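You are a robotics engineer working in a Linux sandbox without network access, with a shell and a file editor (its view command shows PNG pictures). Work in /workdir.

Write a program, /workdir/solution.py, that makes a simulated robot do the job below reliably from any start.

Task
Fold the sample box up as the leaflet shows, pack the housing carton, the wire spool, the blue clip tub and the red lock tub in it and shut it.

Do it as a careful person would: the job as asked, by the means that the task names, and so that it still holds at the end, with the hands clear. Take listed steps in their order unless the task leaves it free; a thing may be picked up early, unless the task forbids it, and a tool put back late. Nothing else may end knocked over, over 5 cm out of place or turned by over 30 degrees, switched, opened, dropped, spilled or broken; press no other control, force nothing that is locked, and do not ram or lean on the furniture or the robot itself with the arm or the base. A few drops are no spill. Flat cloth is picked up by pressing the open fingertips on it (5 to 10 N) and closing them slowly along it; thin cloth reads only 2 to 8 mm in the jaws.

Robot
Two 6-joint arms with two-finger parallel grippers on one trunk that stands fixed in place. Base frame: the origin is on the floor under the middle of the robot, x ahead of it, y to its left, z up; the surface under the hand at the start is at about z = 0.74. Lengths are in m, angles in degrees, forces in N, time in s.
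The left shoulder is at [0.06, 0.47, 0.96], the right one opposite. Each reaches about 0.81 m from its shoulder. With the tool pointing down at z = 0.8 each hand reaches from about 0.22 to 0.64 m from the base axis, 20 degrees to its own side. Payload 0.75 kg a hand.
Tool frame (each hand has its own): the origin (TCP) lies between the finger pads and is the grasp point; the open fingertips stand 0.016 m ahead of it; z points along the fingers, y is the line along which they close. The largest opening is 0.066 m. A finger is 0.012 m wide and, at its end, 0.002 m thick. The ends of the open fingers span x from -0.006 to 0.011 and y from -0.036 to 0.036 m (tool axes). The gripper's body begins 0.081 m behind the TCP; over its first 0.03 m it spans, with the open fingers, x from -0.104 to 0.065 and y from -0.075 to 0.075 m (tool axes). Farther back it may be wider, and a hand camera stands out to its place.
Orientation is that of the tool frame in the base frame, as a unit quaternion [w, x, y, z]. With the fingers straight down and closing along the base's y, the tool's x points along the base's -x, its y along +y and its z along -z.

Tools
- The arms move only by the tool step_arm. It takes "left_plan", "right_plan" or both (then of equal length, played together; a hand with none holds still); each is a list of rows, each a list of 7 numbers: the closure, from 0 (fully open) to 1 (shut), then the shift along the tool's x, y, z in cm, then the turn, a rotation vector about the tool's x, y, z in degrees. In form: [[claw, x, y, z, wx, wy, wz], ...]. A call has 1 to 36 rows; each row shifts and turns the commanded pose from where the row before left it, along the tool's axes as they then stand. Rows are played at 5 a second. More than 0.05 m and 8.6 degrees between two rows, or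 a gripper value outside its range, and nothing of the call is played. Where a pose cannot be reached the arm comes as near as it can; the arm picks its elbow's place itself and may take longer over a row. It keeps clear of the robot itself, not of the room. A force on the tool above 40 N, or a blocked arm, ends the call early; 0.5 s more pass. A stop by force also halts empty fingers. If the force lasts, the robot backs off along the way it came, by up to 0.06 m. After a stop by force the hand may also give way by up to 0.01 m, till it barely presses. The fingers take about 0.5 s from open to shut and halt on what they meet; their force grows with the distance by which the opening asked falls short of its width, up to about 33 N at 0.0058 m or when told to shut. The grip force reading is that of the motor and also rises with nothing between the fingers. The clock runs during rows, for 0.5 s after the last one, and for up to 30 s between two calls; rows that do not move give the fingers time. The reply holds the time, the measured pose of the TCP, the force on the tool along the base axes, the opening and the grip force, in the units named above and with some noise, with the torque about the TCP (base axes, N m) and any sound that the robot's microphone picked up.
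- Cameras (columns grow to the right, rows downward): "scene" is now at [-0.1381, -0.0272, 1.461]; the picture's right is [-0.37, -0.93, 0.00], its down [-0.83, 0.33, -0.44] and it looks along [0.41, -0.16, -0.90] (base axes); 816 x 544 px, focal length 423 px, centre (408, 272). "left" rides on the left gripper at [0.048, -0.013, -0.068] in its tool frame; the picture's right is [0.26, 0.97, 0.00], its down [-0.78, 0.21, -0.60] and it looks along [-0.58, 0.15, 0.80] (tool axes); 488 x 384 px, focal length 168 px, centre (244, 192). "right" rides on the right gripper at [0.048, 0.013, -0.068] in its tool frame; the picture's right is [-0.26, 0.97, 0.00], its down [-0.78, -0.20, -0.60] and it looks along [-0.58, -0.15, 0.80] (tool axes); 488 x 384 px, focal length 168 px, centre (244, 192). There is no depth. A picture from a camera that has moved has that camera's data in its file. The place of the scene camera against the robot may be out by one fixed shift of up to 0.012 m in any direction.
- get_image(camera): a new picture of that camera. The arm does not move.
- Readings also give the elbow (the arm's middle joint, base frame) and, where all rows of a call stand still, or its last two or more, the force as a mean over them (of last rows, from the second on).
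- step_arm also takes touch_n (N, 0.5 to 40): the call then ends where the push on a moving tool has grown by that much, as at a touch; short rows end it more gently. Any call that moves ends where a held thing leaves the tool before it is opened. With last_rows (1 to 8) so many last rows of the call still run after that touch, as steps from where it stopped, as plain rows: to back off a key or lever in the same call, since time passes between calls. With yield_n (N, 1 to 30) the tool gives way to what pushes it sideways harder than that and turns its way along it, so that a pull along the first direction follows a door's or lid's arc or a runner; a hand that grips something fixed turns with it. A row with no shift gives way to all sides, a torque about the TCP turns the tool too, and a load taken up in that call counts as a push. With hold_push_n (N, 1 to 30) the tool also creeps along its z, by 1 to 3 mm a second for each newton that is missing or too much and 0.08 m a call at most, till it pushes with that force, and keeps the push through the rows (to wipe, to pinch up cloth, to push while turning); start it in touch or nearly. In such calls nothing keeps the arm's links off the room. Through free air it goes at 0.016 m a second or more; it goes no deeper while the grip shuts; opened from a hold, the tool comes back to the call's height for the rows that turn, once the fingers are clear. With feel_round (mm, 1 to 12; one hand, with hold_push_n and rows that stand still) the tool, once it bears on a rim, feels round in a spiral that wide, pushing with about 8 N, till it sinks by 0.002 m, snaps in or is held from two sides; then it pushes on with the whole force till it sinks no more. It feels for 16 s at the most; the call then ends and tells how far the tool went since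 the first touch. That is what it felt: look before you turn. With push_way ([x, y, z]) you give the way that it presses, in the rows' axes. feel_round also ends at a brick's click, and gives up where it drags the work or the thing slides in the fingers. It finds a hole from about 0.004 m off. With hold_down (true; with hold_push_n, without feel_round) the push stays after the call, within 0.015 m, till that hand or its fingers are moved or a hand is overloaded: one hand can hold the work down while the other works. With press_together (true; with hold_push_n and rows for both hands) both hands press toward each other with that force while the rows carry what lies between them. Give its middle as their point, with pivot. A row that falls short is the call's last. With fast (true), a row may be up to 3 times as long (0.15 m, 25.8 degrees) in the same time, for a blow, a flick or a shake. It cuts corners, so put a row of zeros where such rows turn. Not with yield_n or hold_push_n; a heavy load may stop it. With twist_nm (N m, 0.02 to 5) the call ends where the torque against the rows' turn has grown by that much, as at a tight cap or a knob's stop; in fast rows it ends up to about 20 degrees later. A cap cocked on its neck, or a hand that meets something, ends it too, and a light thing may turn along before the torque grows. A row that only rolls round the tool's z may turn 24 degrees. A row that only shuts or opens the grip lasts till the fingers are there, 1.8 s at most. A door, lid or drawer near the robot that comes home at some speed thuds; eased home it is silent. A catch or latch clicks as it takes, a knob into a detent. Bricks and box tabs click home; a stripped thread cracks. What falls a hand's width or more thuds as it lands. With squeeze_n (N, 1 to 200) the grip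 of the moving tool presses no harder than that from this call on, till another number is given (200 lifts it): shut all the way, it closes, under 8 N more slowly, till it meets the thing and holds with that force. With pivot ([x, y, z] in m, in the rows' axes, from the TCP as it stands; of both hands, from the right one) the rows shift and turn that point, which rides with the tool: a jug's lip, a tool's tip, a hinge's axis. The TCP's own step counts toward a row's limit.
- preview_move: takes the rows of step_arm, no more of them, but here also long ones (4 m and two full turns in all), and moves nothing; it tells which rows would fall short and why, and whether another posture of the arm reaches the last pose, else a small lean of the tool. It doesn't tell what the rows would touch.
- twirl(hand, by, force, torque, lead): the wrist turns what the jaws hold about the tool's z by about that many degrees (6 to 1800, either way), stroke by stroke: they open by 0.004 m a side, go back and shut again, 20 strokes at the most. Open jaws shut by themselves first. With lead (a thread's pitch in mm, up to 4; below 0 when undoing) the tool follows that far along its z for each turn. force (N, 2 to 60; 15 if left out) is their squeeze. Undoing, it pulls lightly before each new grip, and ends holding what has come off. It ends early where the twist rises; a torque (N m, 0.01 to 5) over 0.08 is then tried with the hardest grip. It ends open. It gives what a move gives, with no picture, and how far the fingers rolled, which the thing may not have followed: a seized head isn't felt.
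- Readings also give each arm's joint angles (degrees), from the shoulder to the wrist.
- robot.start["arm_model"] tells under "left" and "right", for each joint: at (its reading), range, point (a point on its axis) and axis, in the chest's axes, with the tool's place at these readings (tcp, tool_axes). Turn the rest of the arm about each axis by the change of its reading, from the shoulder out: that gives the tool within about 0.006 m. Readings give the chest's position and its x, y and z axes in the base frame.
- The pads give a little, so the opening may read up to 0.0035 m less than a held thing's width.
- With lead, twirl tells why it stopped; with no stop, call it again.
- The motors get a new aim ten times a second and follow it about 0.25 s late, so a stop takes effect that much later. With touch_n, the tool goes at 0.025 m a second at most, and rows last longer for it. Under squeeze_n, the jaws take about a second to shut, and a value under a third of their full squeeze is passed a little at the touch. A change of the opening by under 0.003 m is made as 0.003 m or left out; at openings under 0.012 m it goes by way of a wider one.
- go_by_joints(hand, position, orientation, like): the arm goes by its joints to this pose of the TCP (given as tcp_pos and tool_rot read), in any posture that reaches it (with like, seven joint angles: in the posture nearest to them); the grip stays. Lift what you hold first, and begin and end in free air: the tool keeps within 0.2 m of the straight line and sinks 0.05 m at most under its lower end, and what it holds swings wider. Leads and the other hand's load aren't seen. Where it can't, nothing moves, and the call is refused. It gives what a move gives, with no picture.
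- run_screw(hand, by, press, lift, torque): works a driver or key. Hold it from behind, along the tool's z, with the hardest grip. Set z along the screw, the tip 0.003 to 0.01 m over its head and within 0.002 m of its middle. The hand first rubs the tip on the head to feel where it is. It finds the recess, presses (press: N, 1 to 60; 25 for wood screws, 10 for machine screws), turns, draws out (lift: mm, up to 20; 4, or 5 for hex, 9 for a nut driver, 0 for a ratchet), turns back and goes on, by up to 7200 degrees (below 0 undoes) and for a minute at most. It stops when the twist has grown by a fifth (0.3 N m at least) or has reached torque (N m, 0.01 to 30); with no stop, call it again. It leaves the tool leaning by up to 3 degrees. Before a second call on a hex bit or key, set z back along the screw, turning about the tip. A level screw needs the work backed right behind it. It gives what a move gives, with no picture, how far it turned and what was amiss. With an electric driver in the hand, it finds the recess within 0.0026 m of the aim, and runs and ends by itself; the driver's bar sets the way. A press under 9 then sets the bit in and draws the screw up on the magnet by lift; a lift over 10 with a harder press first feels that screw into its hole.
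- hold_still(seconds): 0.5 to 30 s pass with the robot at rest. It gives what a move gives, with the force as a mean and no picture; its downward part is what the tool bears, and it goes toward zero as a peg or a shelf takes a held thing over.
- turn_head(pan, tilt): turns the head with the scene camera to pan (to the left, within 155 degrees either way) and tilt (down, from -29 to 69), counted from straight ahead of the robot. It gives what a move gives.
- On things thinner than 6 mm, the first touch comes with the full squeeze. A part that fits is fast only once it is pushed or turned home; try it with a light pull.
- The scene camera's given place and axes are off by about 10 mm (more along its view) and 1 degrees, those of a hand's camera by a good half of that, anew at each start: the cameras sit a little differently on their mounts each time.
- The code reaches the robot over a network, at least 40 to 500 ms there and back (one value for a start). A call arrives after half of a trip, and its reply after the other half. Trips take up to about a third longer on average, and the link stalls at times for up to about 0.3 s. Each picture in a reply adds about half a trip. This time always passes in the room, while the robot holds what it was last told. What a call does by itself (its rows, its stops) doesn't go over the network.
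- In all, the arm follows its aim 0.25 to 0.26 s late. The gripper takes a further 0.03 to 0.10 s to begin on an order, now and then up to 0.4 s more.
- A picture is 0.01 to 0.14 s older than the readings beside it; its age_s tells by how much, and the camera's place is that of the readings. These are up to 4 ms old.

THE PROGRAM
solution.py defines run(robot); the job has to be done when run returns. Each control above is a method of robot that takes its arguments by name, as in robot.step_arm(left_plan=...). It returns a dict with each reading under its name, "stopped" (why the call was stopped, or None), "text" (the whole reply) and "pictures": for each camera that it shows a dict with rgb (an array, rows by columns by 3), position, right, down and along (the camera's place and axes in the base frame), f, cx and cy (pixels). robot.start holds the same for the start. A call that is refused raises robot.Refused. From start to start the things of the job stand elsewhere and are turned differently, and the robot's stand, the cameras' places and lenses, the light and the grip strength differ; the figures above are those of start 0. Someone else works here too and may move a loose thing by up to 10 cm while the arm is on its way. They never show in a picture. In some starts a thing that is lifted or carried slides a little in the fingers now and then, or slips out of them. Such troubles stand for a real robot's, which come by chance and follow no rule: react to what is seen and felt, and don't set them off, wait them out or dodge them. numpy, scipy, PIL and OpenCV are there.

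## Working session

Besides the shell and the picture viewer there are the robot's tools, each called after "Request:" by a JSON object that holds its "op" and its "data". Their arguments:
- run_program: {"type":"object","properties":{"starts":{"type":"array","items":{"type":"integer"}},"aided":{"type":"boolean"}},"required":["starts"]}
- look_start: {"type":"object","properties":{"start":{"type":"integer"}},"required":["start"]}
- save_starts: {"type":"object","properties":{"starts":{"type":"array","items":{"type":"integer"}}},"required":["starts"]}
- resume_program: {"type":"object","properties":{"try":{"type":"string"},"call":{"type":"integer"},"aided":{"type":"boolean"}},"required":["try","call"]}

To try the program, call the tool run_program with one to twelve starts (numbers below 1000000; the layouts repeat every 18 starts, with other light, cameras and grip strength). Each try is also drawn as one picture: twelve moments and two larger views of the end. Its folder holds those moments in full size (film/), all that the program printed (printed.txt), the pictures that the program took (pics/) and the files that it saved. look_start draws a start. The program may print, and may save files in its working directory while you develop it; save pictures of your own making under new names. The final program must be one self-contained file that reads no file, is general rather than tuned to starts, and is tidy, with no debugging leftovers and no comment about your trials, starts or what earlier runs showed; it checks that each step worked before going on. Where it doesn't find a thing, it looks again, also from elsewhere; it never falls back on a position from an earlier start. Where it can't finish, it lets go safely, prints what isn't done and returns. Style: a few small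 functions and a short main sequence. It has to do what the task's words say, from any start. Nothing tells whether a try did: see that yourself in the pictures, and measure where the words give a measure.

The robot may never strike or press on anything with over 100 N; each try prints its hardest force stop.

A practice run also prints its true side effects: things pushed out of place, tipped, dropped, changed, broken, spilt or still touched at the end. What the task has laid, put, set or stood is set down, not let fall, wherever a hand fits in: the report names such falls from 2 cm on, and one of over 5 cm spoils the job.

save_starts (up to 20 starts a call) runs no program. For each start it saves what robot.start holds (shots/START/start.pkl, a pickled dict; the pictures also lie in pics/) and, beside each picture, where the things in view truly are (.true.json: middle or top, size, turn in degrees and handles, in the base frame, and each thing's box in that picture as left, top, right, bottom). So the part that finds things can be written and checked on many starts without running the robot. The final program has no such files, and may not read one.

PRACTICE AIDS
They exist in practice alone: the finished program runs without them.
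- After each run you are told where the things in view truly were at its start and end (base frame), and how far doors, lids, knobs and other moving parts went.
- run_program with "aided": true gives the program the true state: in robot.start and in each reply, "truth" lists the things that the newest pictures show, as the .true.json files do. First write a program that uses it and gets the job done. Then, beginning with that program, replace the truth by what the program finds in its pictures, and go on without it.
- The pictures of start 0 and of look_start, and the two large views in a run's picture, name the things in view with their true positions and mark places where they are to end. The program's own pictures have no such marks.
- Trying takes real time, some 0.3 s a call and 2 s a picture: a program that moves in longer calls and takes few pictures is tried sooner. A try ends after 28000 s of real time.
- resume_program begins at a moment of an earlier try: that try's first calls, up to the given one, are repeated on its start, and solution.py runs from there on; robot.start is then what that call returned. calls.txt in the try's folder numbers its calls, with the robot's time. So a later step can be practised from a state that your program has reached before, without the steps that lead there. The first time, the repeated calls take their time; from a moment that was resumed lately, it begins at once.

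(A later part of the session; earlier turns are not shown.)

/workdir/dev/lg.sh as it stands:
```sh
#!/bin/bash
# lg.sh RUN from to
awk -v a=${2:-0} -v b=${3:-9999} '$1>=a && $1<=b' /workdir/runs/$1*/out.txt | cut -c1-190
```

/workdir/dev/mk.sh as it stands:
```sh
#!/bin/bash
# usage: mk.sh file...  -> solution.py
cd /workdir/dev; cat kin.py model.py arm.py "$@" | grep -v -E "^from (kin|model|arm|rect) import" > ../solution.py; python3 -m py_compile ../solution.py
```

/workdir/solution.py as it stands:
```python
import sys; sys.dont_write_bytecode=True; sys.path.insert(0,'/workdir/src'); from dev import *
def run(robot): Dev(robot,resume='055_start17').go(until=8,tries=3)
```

```bash
cd /workdir; bash dev/lg.sh 057 195 260
```

```text
195 fit r s0.74 1.1,-3.8,0.5 0.1,-0.0,0.2 nfe=79/85
198 pin r 1,-40,82 e 0,0,1 g60/0 F5 
199 fit r s0.78 2.0,-4.7,0.2 0.1,0.2,0.2 nfe=79/85
200 pin r 2,-44,3 e 0,-2,1 g0/26 F21 @=332,-28,-2
201 roll_fro l -1,104,75 e -2,-4,2 g0/24 F9 front=68 top=6 inner=5 @=333,-29,-2
202 roll_fro l -2,70,64 e -3,-2,2 g38/0 F15 fs=76 ns=79 ffe=108 nfe=117 front=94 top=18 inner=13
203 roll_fro l -2,67,57 e -3,-5,4 g46/2 F13 nfe=114 top=33
204 roll_fro l -1,72,47 e -2,-4,3 g51/2 F12 fs=78 ffe=105 nfe=104 top=50
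205 roll_fro l -1,74,37 e -2,-1,3 g51/3 F13 fs=86 ns=87 front=89 top=78
206 roll_fro l 1,89,55 e 0,1,1 g53/0 F15 fs=78 ns=81 ffe=87 nfe=87 front=79 top=51 inner=3
207 roll_fro l 1,76,45 e 1,-1,4 g51/0 F13 fs=81 ns=83 ffe=98 nfe=94 front=83 top=72 inner=7
208 tuck_fro l 2,61,33 e 2,2,6 g43/1 F21 fs=92 ns=90 ffe=108 nfe=103 front=91 top=84 inner=17
209 tuck_fro l 3,60,32 e 2,-1,11 g35/3 F25 ffe=105 top=69 inner=47
210 tuck_fro l -2,65,8 e 0,0,0 g30/1 F14 fs=90 ffe=90 nfe=90 front=89 top=97 inner=56 stopped in row 2 (left hand): the held thing left the tool; the comman
211 tuck_fro r 2,-43,2 e 1,-3,1 r -1,-1,2 g0/26 F22 
212 tuck_fro l -2,66,9 e -3,0,-4 g31/2 F9 
213 tuck_fro l -2,70,10 e -3,0,-2 g18/10 F12 top=82 inner=84
214 tuck_fro l -3,71,11 e -2,1,-2 g15/20 F13 fs=88 ns=88 top=75 inner=96 @=334,-29,-2
214 TROUBLE the left hand lost the card holds<tuck_front<fold_front<attempt
214 LET GO
215 release l 1,74,71 e 1,4,-1 g60/0 F8 fs=78 ns=80 ffe=85 nfe=85 front=51 top=54 inner=53
216 let_go l 2,73,138 e 2,4,-4 g60/0 F6 
217 release r 3,-68,53 e -1,-4,-4 g60/0 F8 fbe=81 @=330,-28,-2
218 let_go r 4,-67,125 e 0,-3,-2 g60/0 F8 
221 fit scene s0.64 2.4,-5.5,-0.8 -0.2,0.1,-0.6 nfe=79/85 front=28/50 top=0/54 inner=0/53
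223 fit l s0.54 0.4,-5.3,0.2 -0.0,0.0,-0.5 nfe=79/85 front=28/50 top=0/54 inner=0/53
225 fit l s0.44 0.3,-5.1,-0.0 0.0,0.0,-0.5 nfe=79/85 front=89/50 top=32/54 inner=0/53
227 fit scene s0.66 2.6,-5.2,-1.1 -0.3,0.1,-0.7 nfe=79/85 front=89/50 top=32/54 inner=0/53
229 fold_fro l 4,72,48 e 0,1,-0 g0/23 F22 fs=90 ns=90 nfe=89 front=49 inner=66
230 fold_fro l -1,73,106 e 1,2,-3 g60/0 F8 fs=78 ns=80 nfe=85 front=47 inner=53 @=335,-28,-3
232 fit l s0.53 0.1,-4.6,0.2 0.0,-0.0,-0.5 nfe=79/85 front=90/47 top=92/54 inner=92/53
232 LET GO
233 release l -72,15,259 e -0,1,-1 g60/0 F15 
233 let_go l -72,15,259 e -0,1,-1 g60/0 F15 
```

```bash
cd /workdir; ls; wc -l src/*.py; cat src/mk.sh src/rs.sh; cat src/dev.py
```

```text
__pycache__
dev
pics
runs
shots
solution.py
src
start0
v
   107 src/a_base.py
   219 src/b_arm.py
   154 src/c_box.py
   101 src/d2_find.py
   193 src/d_see.py
    90 src/dev.py
   176 src/e_look.py
   177 src/f_pack.py
   434 src/g_fold.py
    98 src/h_main.py
  1659 src/lib.py
  3408 total
#!/bin/bash
# mk.sh [experiment file]: development build
cd /workdir/src; cat a_base.py b_arm.py c_box.py d_see.py d2_find.py e_look.py f_pack.py g_fold.py h_main.py > lib.py; (echo "import sys; sys.dont_write_bytecode=True; sys.path.insert(0,'/workdir/src'); from dev import *"; cat "${@:-/dev/null}") > ../solution.py; python3 -B -c "import dev"
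#!/bin/bash
# rs.sh RUN [until] [tries]: solution.py goes on from a saved state
echo "def run(robot): Dev(robot,resume='$1').go(until=${2:-99},tries=${3:-3})" > /tmp/rs.py; bash /workdir/src/mk.sh /tmp/rs.py
from lib import *
import lib,pickle,sys,os,shutil,glob,traceback,time
NAMES={'right side':'near side','left side':'far side','right front ear':'near front ear','left front ear':'far front ear','right back ear':'near back ear','left back ear':'far back ear','front wall':'front','wall top':'top','inner wall':'inner','back wall':'back','lid':'lid','lid flap':'flap','left lid wing':'far wing','right lid wing':'near wing'}
np.set_printoptions(suppress=True,precision=1,linewidth=200)
def short(n): return ''.join(w[0] for w in n.split()) if ' ' in n else n
fm=lambda v,d=0:','.join(f'{x:.{d}f}' for x in v)
class Link:
    def __init__(s,robot,owner): s.r,s.o,s.Refused=robot,owner,robot.Refused
    def __getattr__(s,k):
        def f(**a):
            s.o.n+=1; r=getattr(s.r,k)(**a); s.o.learn(r); return r
        return f
class Dev(Job):
    def __init__(s,robot,resume=None):
        s.out=open('out.txt','w'); s.states={}; shutil.copy('/workdir/src/lib.py','lib_copy.txt'); s.scores=[]
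        if resume:
            best=None
            for f in glob.glob(f'/workdir/runs/{resume}*/state.pkl'):
                S=pickle.load(open(f,'rb')); t=min(S,key=lambda t:abs(t-robot.start['time'])); e=abs(t-robot.start['time'])
                if best is None or e<best[0]: best=e,S,t
            _,S,t=best; s.states={k:v for k,v in S.items() if k<=t}
            vars(s).update(pickle.loads(S[t])); s.robot=Link(robot,s); s.say('resumed at',t,robot.start['time']); s.shown={}; s.learn(robot.start)
            if 'left_tcp_pos' in robot.start:
                for a in s.arms: a.read(robot.start)
        else:
            s.truth=Box(lying(0,0,0)); s.tilt=0; s.shown={}; s.n=0; s.things={}; s.stage=0; s.learn(robot.start); Job.__init__(s,Link(robot,s),robot.start); s.robot.turn_head(pan=0,tilt=58)
    def say(s,*a): print(s.n,*a,file=s.out,flush=True)
    def learn(s,r):
        s.truth=Box(s.truth.pose,s.truth.angles); s.time=r.get('time',0) or getattr(s,'time',0); s.aided=bool(r.get('truth')) or getattr(s,'aided',False)
        for x in r.get('truth') or []:
            if x['name']=='sample box': s.truth.pose=lying(x['centre'][0]*1e3,x['centre'][1]*1e3,x['yaw']+180); s.tilt=(round(x['centre'][2]*1e3-741.5),x['tilt'])
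            elif x['name'][11:] in NAMES: s.truth.angles[NAMES[x['name'][11:]]]=x['now']
            else: s.things[x['name']]=x
    def save(s):
        s.states[s.time]=pickle.dumps({k:v for k,v in vars(s).items() if k not in('out','states','robot','brightest','table')}|{'brightest':{}}|({'table':s.table} if hasattr(s,'table') else {}))
    def flush(s): pickle.dump(s.states,open('state.pkl','wb'))
    def jump(s,a,p):
        try: Job.jump(s,a,p); s.save()
        finally: s.changes('jump '+a.name[0])
    def changes(s,tag=None):
        b=s.truth; now={short(k):round(v) for k,v in b.angles.items()}; now['@']=fm([*b.pose[:2,3],rotvec(b.pose)[2]])+(str(s.tilt) if s.tilt and (abs(s.tilt[0])>1 or s.tilt[1]) else '')
        for k in PARTS:
            if k in s.things: t=s.things[k]; now[short(k)+'@']=fm(np.array(t['centre'])*1e3-[0,0,751])+(f" tilt{t['tilt']}" if t.get('tilt') else '')
        d=' '.join(f'{k}={v}' for k,v in now.items() if (v!=s.shown.get(k) if '@' in k else abs(v-s.shown.get(k,0))>1) and not s.shown.update({k:v}))
        if tag and d: s.say(tag,d)
        return d
    def move_both(s,plans,**k):
        try: Job.move_both(s,plans,**k); s.save()
        finally:
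            f=sys._getframe(1)
            while f.f_code.co_name in('move','move_both','stroke'): f=f.f_back
            for a in plans: s.note(f.f_code.co_name,a)
    def picture(s,arm):
        p=Job.picture(s,arm); os.makedirs('d',exist_ok=True); pickle.dump(dict(pose=p.pose,tool=arm.pose,gains=s.gains[arm.name],box=s.box,truth=s.truth,tilt=s.tilt,gap=arm.opening,things=s.things,parts=s.parts),open(f'd/{s.n:03d}_{arm.name}.pkl','wb')); return p
    def note_fit(s,arm,picture,fit):
        m=fit.model; who=arm.name[0] if arm else 'scene'
        if not isinstance(m,Box): s.say('fingers',f's{fit.support:.2f}',fm(twist_of(m.pose),1))
        elif s.aided:
            d=inv(s.truth.pose)@m.pose; s.say('fit',who,f's{fit.support:.2f}',fm(d[:3,3],1),fm(rotvec(d),1),*[f'{short(k)}={v:.0f}/{s.truth.angles[k]:.0f}' for k,v in m.angles.items() if abs(v-s.truth.angles[k])>4])
        else: s.say('fit',who,f's{fit.support:.2f}',fm([*m.pose[:3,3],rotvec(m.pose)[2]]),*[f'{short(k)}={v:.0f}' for k,v in m.angles.items() if v>2])
    def note_part(s,name,pose):
        t=s.things.get(name); s.say('part',short(name),f's{SC[-1]:.2f}',None if pose is None else fm(pose[:2,3]-(np.array(t['centre'][:2])*1e3 if t else 0),1),f"y{(rotvec(pose)[2]-t['yaw']+90)%180-90:.0f}" if t and pose is not None and 'carton' in name else '')
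    def pick(s,arm,name,goal,leans):
        s.say('pick',arm.name[0],short(name),fm(s.parts[name][:2,3]),'->',fm(goal[:2,3])); p,h=Job.pick(s,arm,name,goal,leans); s.say('lean',fm(np.degrees(np.arcsin(h[:2,2])))); return p,h
    def note(s,tag,a):
        Bi=inv(s.truth.pose if s.aided else s.box.pose); p=apply(Bi@a.pose,(3.4,0,16)); e=p-apply(Bi@a.aim,(3.4,0,16))
        ex=[l for l in s.reply['text'].split('\n') if any(w in l for w in('sound','click','thud','hear','stopped in','out of reach'))]
        r=Bi[:3,:3]@rotvec(a.pose@inv(a.aim))
        s.say(tag[:8],a.name[0],fm(p),'e',fm(e),*(['r',fm(r)] if np.abs(r).max()>1.5 else []),f'g{a.opening:.0f}/{a.grip:.0f} F{np.linalg.norm(s.reply[a.name+"_contact_force"]):.0f}',s.changes(),*[x[:70] for x in ex])
    def let_go(s): s.say('LET GO'); Job.let_go(s)
    def go(s,until=99,tries=4):
        S=steps(s)
        def loud(*a):
            tb=traceback.extract_tb(sys.exc_info()[2]); s.say('TROUBLE',*a[1:],'<'.join(f.name for f in tb[::-1][1:5])); print(s.n,S[s.stage][0],':',*a[1:]); s.troubles+=1
            if s.troubles>=tries: raise SystemError('enough')
        lib.print=loud; s.troubles=0
        try:
            while s.stage<min(until,len(S)):
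                s.say('=====',s.stage,S[s.stage][0],round(s.time)); s.save(); s.attempt(*S[s.stage][1:]); s.stage+=1; s.flush()
                if s.stage in(1,5):
                    for a in s.arms: s.say(a.name,np.degrees(a.offset),twist_of(a.mount@inv(a.given_mount),a.mount[:3,3]))
                if s.stage==2: s.say('stations',*[fm(b.pose[:2,3]) for b in s.stations])
            s.let_go(); s.park(); print('done',s.stage,round(s.time))
        except (Trouble,SystemError) as e: print('failed',s.stage,e)
        finally: s.flush(); s.changes('end')
SC=[0]
def match_part(*a,f=lib.match_part):
    r=f(*a); SC.append(r[0]); return r
lib.match_part=match_part
def run(robot): Dev(robot).go(tries=3)
```

```bash
cd /workdir/src; cat a_base.py b_arm.py c_box.py
```

```text
"""Fold the sample box, pack the four parts in it and shut it.

Lengths are in mm, angles in degrees (joints in radians); poses are 4 x 4 matrices.
"""
from collections import namedtuple
from contextlib import suppress
from itertools import product

import cv2
import numpy as np
from scipy.optimize import least_squares
from scipy.spatial.transform import Rotation

X, Y, Z = np.eye(3)
TABLE = 740.0
CARD = 3.0
OPEN = 66.0


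class Trouble(Exception):
    """A step did not work."""


def need(condition, complaint):
    if not condition:
        raise Trouble(complaint)


# ---------------------------------------------------------------- geometry

def sin(angle):
    return np.sin(np.radians(angle))


def cos(angle):
    return np.cos(np.radians(angle))


def unit(v):
    return v / (np.linalg.norm(v, axis=-1, keepdims=True) + 1e-12)


def distance(points, place):
    """The level distance of points from a place."""
    return np.linalg.norm(np.asarray(points)[..., :2] - place[:2], axis=-1)


def pose_of(rot, pos):
    pose = np.eye(4)
    pose[:3, :3], pose[:3, 3] = rot, pos
    return pose


def shift(x=0.0, y=0.0, z=0.0):
    return pose_of(np.eye(3), (x, y, z))


def turn(axis, angle=1.0):
    return pose_of(cv2.Rodrigues(np.radians(angle) * np.asarray(axis, float))[0], 0)


def inv(pose):
    return pose_of(pose[:3, :3].T, -pose[:3, :3].T @ pose[:3, 3])


def apply(pose, points):
    return np.asarray(points) @ pose[:3, :3].T + pose[:3, 3]


def rotvec(pose):
    return Rotation.from_matrix(pose[:3, :3]).as_rotvec(degrees=True)


def blend(a, b, t):
    return pose_of((a @ turn(rotvec(inv(a) @ b), t))[:3, :3], (1 - t) * a[:3, 3] + t * b[:3, 3])


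def strides(change, length, angle):
    """How many steps of at most this length and angle a change of pose takes."""
    return max(np.linalg.norm(change[:3, 3]) / length, np.linalg.norm(rotvec(change)) / angle)


def sweep(start, end, step=6.0):
    return np.linspace(start, end, int(abs(end - start) / step) + 2)


def tip(camera=1, finger=0.0):
    """The hand pointing down, closing along x, with a fingertip place at the origin.

    camera: the side (+y or -y) its camera is on; finger: that place's x from the jaws' middle.
    """
    axes = np.c_[camera * Y, camera * X, -Z]
    return shift(-finger) @ pose_of(axes, 0) @ shift(-3.4, 0, -16)


def camera_pose(picture):
    axes = Rotation.from_matrix(np.c_[picture["right"], picture["down"], picture["along"]])
    return pose_of(axes.as_matrix(), 1e3 * np.array(picture["position"]))


def nudge(twist, pivot=(0, 0, 0)):
    """A small shift and turn (six numbers) about a pivot."""
    return shift(*twist[:3]) @ shift(*pivot) @ turn(twist[3:6]) @ inv(shift(*pivot))


def twist_of(change, pivot=(0, 0, 0)):
    return np.r_[apply(change, pivot) - pivot, rotvec(change)]

# ---------------------------------------------------------------- arms

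Step = namedtuple("Step", "pose gap push rows pace on", defaults=(None, None, None, 1, 20.0, 0.0))
JOINTS = [0, 1, 3, 4, 5, 6]
ELBOW_UP = np.radians([50, 25, 75, 0, 70, 0])
STIFFNESS = 1e3 * np.array([55, 265, 227, 12, 37, 12])
HAND = list(product((-104, 65), (-75, 75), (-81, -111)))


class Arm:
    """One arm; its commands allow for joint offsets, sag, friction and the wanted push."""

    def __init__(self, name, start):
        model, chest = start["arm_model"][name], np.array(start["chest position"])
        self.name = name
        self.zero = np.radians(model["at"])[JOINTS]
        self.limits = np.radians(model["range"])[JOINTS]
        self.points = 1e3 * (np.array(model["point"])[JOINTS] + chest)
        self.axes = unit(np.array(model["axis"])[JOINTS])
        axes = Rotation.from_matrix(np.transpose(model["tool_axes"])).as_matrix()
        self.home = pose_of(axes, 1e3 * (model["tcp"] + chest))
        self.shoulder = self.points[0]
        self.offset = np.zeros(6)
        self.read(start)
        self.given_mount = self.mount = inv(self.reading) @ camera_pose(start["pictures"][name])
        self.gap, self.way_back = self.opening, []
        self.settle(self.reading, self.joints)

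    def read(self, reply):
        w, x, y, z = reply[self.name + "_tool_rot"]
        rot = Rotation.from_quat([x, y, z, w]).as_matrix()
        self.reading = pose_of(rot, 1e3 * np.array(reply[self.name + "_tcp_pos"]))
        self.joints = self.refine(np.radians(reply[self.name + "_joint angles"])[JOINTS],
                                  self.reading)
        self.opening = 1e3 * reply[self.name + "_opening"]
        self.grip = reply[self.name + "_grasp_force"]
        self.force = np.linalg.norm(reply[self.name + "_contact_force"])

    def settle(self, command, joints):
        self.command, self.wanted, self.heading = command, joints, np.zeros(6)
        self.aim, self.wrench = self.forward(joints + self.offset)[0], np.zeros(6)

    def forward(self, joints):
        """The tool's pose and Jacobian at these joint angles."""
        pose, points, axes = np.eye(4), [], []
        for point, axis, angle in zip(self.points, self.axes, np.degrees(joints - self.zero)):
            points.append(apply(pose, point))
            axes.append(pose[:3, :3] @ axis)
            rot = turn(axis, angle)[:3, :3]
            pose = pose @ pose_of(rot, point - rot @ point)
        pose = pose @ self.home
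        return pose, np.c_[np.cross(axes, pose[:3, 3] - points), axes].T

    def refine(self, joints, pose, damping=1e-4):
        """One Newton step of the joints towards this pose."""
        weights = np.repeat([1e-3, 1], 3)
        now, jac = self.forward(joints)
        error = weights * np.r_[pose[:3, 3] - now[:3, 3], np.radians(rotvec(pose @ inv(now)))]
        jac = weights[:, None] * jac
        change = np.linalg.solve(jac.T @ jac + damping * np.eye(6), jac.T @ error)
        return joints + change / max(1, np.abs(change).max() / 0.3)

    def inverse(self, pose, near=None):
        """Joint readings at which the tool truly has this pose."""
        joints = (ELBOW_UP if near is None else near) + self.offset
        for _ in range(60):
            joints, before = self.refine(joints, pose, 1e-6), joints
            if np.abs(joints - before).max() < 1e-4:
                break
        miss = np.linalg.norm(self.forward(joints)[0][:3, 3] - pose[:3, 3])
        joints = joints - self.offset
        if near is None:
            joints = (joints + np.pi) % (2 * np.pi) - np.pi
        need(miss < 0.1 and (self.limits[:, 0] < joints).all() and (joints < self.limits[:, 1]).all(),
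             f"the {self.name} hand cannot reach {pose[:3, 3].round()}")
        return joints

    def margin(self, path):
        """How far (degrees) the joints stay from their limits along a path of poses."""
        joints, least = None, np.inf
        try:
            for pose in path:
                x, _, z = apply(pose, HAND).T
                need(((x > 178) | (z > 848)).all(), "the robot's platform is in the way")
                joints = self.inverse(pose, joints)
                least = min(least, np.abs(joints[:, None] - self.limits).min())
        except Trouble:
            return -1.0
        return np.degrees(least)

    def easiest(self, paths):
        return max(paths, key=lambda key: self.margin(paths[key]))

    @property
    def pose(self):
        return self.forward(self.joints + self.offset)[0]

    def command_for(self, joints, heading=0.0, wrench=(0,) * 6):
        jac = self.forward(joints)[1]
        lever = -jac[2] / 1e3
        sag = np.array([0, 2.7, 0.9, 2.6, 1.8, 0]) * lever
        friction = np.array([0.18, 0.25 + 1.7 * abs(lever[1]), 0.48, 0.18, 0.28, 0.24])
        lead = np.radians(friction * heading - sag) + jac.T @ wrench / STIFFNESS
        return self.forward(joints + lead)[0]

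    def row(self, pose, gap, wrench):
        joints = self.inverse(pose, self.wanted)
        self.heading = np.clip(self.heading + np.degrees(joints - self.wanted) / 0.06, -1, 1)
        command = self.command_for(joints, self.heading, wrench)
        change = inv(self.command) @ command
        change = blend(np.eye(4), change, 1 / max(1, strides(change, 48, 8.4)))
        self.command, self.wanted = self.command @ change, joints
        closure = 1.0 if gap < 10 else max(0.0, 1 - gap / OPEN)
        return [float(v) for v in (closure, *change[:3, 3] / 10, *rotvec(change))]

    def rows(self, steps):
        rows = []
        for step in steps:
            pose = self.aim if step.pose is None else step.pose
            gap = self.gap if step.gap is None else step.gap
            wrench = self.wrench
            if step.push is not None:
                force = -step.push * Z if np.isscalar(step.push) else np.array(step.push)
                wrench = np.r_[force, np.cross(pose[:3, :3] @ (3.4, step.on, 16), force)]
            count = int(np.ceil(max(step.rows, strides(inv(self.aim) @ pose, step.pace, 6.01))))
            for t in np.arange(1, count + 1) / count:
                rows.append(self.row(blend(self.aim, pose, t), self.gap + t * (gap - self.gap),
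                                     self.wrench + t * (wrench - self.wrench)))
            self.aim, self.gap, self.wrench = pose, gap, wrench
        return rows


class Body:
    """Both arms and the link to the robot."""

    def __init__(self, robot, start):
        self.robot = robot
        self.arms = self.left, self.right = Arm("left", start), Arm("right", start)

    def take(self, reply, moved):
        """Take in a reply; after a stop both arms are commanded to where they stand."""
        self.reply = reply
        for arm in self.arms:
            arm.read(reply)
        if reply["stopped"]:
            for arm in self.arms:
                arm.command = arm.command_for(arm.joints)
            for arm in moved:
                arm.settle(arm.command, arm.joints)
                arm.gap = arm.opening
            raise Trouble(reply["stopped"])
        if "out of reach" in reply["text"]:
            need(all(strides(inv(arm.aim) @ arm.pose, 12, 8) < 1 for arm in moved), "a hand fell short")

    def jump(self, arm, pose):
        """Go through free air by the joints; this also pins down the commanded pose."""
        joints = arm.inverse(pose)
        command = arm.command_for(joints)
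        x, y, z, w = Rotation.from_matrix(command[:3, :3]).as_quat().tolist()
        try:
            reply = self.robot.go_by_joints(
                hand=arm.name, position=(command[:3, 3] / 1e3).tolist(), orientation=[w, x, y, z],
                like=np.degrees(np.insert(joints, 2, 0)).tolist())
        except self.robot.Refused as refusal:
            raise Trouble(str(refusal)) from None
        arm.settle(command, joints)
        self.take(reply, [arm])

    def move(self, arm, *steps, **options):
        self.move_both({arm: steps}, **options)

    def move_both(self, plans, **options):
        before = {arm: dict(vars(arm)) for arm in plans}
        try:
            plans = {arm: arm.rows(steps) for arm, steps in plans.items()}
        except Trouble:
            for arm in plans:
                vars(arm).update(before[arm])
            raise
        count = max(map(len, plans.values()))
        for rows in plans.values():
            rows += [rows[-1][:1] + [0.0] * 6] * (count - len(rows))
        for i in range(0, count, 36):
            part = {arm.name + "_plan": rows[i:i + 36] for arm, rows in plans.items()}
            self.take(self.robot.step_arm(**part, **options), plans)

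    def stroke(self, arm, step, helper):
        """A step in which the card may slide out of the fingers while the helper holds the box."""
        for _ in range(4):
            try:
                return self.move(arm, step)
            except Trouble as trouble:
                need("left the tool" in str(trouble), str(trouble))
                self.move(helper, Step(rows=2))

    def release(self, arm, gap=24):
        arm.way_back = []
        self.move(arm, Step(gap=gap, push=0, rows=3), Step(arm.aim @ shift(z=-60)),
                  Step(gap=60, rows=2))

    def park(self, *arms):
        for arm in arms or self.arms:
            spot = shift(230, 420 * np.sign(arm.shoulder[1]), 1060) @ turn(Z, 90) @ tip()
            if strides(inv(arm.aim) @ spot, 50, 20) > 1:
                self.jump(arm, spot)

    def let_go(self):
        """Set down what is held up, open the hands and lift them clear."""
        for arm in sorted(self.arms, key=lambda arm: len(arm.way_back)):
            if arm.way_back and arm.opening > 1:
                arm.gap = 0
                with suppress(Trouble):
                    self.move(arm, *[Step(pose, pace=10) for pose in arm.way_back])
            if arm.pose[2, 3] < TABLE + 220:
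                with suppress(Trouble):
                    self.release(arm, np.clip(arm.opening + 14, 24, OPEN))
                with suppress(Trouble):
                    self.move(arm, Step(shift(z=70) @ arm.aim, push=0), squeeze_n=200)

# ---------------------------------------------------------------- the box

def both_sides(half):
    return half + [(x, -y) for x, y in reversed(half)]


def mirrored(outline):
    return [(x, -y) for x, y in reversed(outline)]


def ear(length):
    return [(0, 2.9), (length, 2.9), (length, 35.2), (length - 20.4, 45.3), (0, 45.3)]


WING = [(0, 4.4), (16.2, 12.6), (28.7, 28.4), (39.3, 49.1), (39.3, 131.4), (0, 146.7)]
# Each panel: parent, hinge place and heading in the parent, outline. A panel's x runs away
# from its hinge and its z is the normal of its inner face. The base's y points to the front wall.
PANELS = {
    "base": (None, (0, 0), 0, both_sides([(-86.5, -81.5), (86.5, -81.5)])),
    "far side": ("base", (86.5, 0), 0, both_sides([(0, -78), (47.2, -78)])),
    "near side": ("base", (-86.5, 0), 180, both_sides([(0, -78), (47.2, -78)])),
    "far front ear": ("far side", (0, 78), 90, mirrored(ear(60))),
    "far back ear": ("far side", (0, -78), -90, ear(55.2)),
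    "near front ear": ("near side", (0, -78), -90, ear(60)),
    "near back ear": ("near side", (0, 78), 90, mirrored(ear(55.2))),
    "front": ("base", (0, 81.5), 90, both_sides([(0, -87.9), (47, -87.9)])),
    "top": ("front", (47, 0), 0, both_sides([(0, -87.9), (6.8, -87.9)])),
    "inner": ("top", (6.8, 0), 0, both_sides([(0, -82.8), (44.8, -82.8)])),
    "back": ("base", (0, -81.5), -90, both_sides([(0, -86.6), (47.1, -86.6)])),
    "lid": ("back", (47.1, 0), 0, both_sides([(0, -82), (152.9, -82)])),
    "flap": ("lid", (152.9, 0), 0, both_sides([(0, -77.8), (39.2, -65.8)])),
    "far wing": ("lid", (0, 82), 90, mirrored(WING)),
    "near wing": ("lid", (0, -82), -90, WING),
}
HINGES = list(PANELS)[1:]
SLOT = [(29.6, 72.6), (29.6, 76.4), (65.3, 76.4), (65.3, 72.6)]
CUTS = {
    "base": [SLOT, [(-x, y) for x, y in reversed(SLOT)]],
    "inner": [both_sides([(0, -82.8), (44.8, -82.8), (44.8, -64.3), (47.8, -64.3),
                          (47.8, -30.7), (44.8, -30.7)])],
}
Edges = namedtuple("Edges", "points outward along motion free")


def lying(x, y, yaw):
    return shift(x, y, TABLE + CARD / 2) @ turn(Z, yaw)


def levelled(pose):
    return lying(*pose[:2, 3], rotvec(pose)[2])


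class Box:
    """Where the blank lies and how far each crease is folded."""

    def __init__(self, pose, angles=None):
        self.pose, self.angles = pose, dict.fromkeys(HINGES, 0.0) | (angles or {})

    def bent(self, **angles):
        return Box(self.pose, self.angles | angles)

    def frame(self, name, angle=None):
        parent, place, heading, _ = PANELS[name]
        if parent is None:
            return self.pose
        angle = self.angles[name] if angle is None else angle
        return self.frame(parent) @ shift(*place) @ turn(Z, heading) @ turn(Y, -angle)

    def frames(self):
        return np.array([self.frame(name) for name in PANELS])

    def nudged(self, change, pivot):
        angles = {name: self.angles[name] + step for name, step in zip(HINGES, change[6:])}
        return Box(nudge(change, pivot) @ self.pose, angles)

    def covers(self, eye, points):
        """For each panel and point: whether the panel lies between the eye and the point."""
        covered = []
        for frame, (*_, outline) in zip(self.frames(), PANELS.values()):
            start, ends = apply(inv(frame), eye), apply(inv(frame), points)
            share = (start[2] - np.sign(start[2]) * CARD / 2) / (start[2] - ends[:, 2] + 1e-9)
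            hits = start + share[:, None] * (ends - start)
            ahead = (1 - share) * np.linalg.norm(ends - start, axis=1)
            covered.append((share > 0) & (ahead > 1) & inside(outline, hits))
        return np.array(covered)

    def rims(self):
        """Points on the cut edges and creases."""
        points, _, owner, _ = BORDERS
        frames = self.frames()[owner]
        return np.einsum("nij,nj->ni", frames[:, :3, :3], points) + frames[:, :3, 3]

    def standing(self):
        points = self.rims()
        return points[points[:, 2] > TABLE + 15]

    def edges(self, eye):
        """The cut edges that can be seen from the eye, and the creases that form the outline."""
        _, outward, owner, crease = BORDERS
        frames, points = self.frames(), self.rims()
        rot = frames[owner, :3, :3]
        outward = np.einsum("nij,nj->ni", rot, outward)
        normal, ray = rot[:, :, 2], unit(points - eye)
        along, facing = np.cross(normal, outward), (ray * normal).sum(1, keepdims=True)
        aside = unit(np.cross(ray, along)) * np.sign(-facing)
        points = points + CARD / 2 * np.where(crease, aside, -np.sign(facing) * normal)
        free = ~self.covers(eye, eye + 9 * (points + CARD * aside - eye)).any(0)
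        seen = ~self.covers(eye, points).any(0) & np.where(crease[:, 0], free, np.abs(facing[:, 0]) > 0.1)
        motion = np.cross(points[:, None] - frames[1:, :3, 3], frames[1:, :3, 1])
        motion *= np.radians(1) * CARRIED[owner][:, :, None]
        return Edges(*(v[seen] for v in (points, aside, along, motion, free)))


def inside(outline, points):
    corners = np.array(outline, float)
    sides, rays = np.roll(corners, -1, 0) - corners, points[:, None, :2] - corners
    return (sides[:, 0] * rays[..., 1] > sides[:, 1] * rays[..., 0]).all(1)


def lineage(name):
    return [name] + lineage(PANELS[name][0]) if name else []


def dots(line, spacing):
    """Points along a line of corners, and the line's direction at each."""
    line = np.array(line, float)
    points, along = [], []
    for a, b in zip(line, line[1:]):
        count = max(1, int(np.linalg.norm(b - a) / spacing))
        points += list(np.linspace(a, b, count + 2)[1:-1])
        along += [unit(b - a)] * count
    return np.array(points), np.array(along)


def borders():
    """Points round the panels: place, outward direction, panel number, and whether on a crease."""
    flat, found = Box(np.eye(4)).frames(), []
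    outlines = [outline for *_, outline in PANELS.values()]
    for number, name in enumerate(PANELS):
        for line in CUTS.get(name, [outlines[number]]):
            points, along = dots([(x, y, 0) for x, y in line + line[:1]], 4)
            outward = np.cross(along, Z)
            beyond = apply(flat[number], points + outward / 2)
            joined = np.any([inside(outline, apply(inv(frame), beyond)) for frame, outline
                             in zip(flat, outlines)], 0) & (name != "base")
            keep = ~joined | (points[:, 0] == 0)
            found.append([v[keep] for v in (points, outward, np.full(len(keep), number),
                                            joined[:, None])])
    return [np.concatenate(part) for part in zip(*found)]


BORDERS = borders()
CARRIED = np.array([[hinge in lineage(name) for hinge in HINGES] for name in PANELS])
```

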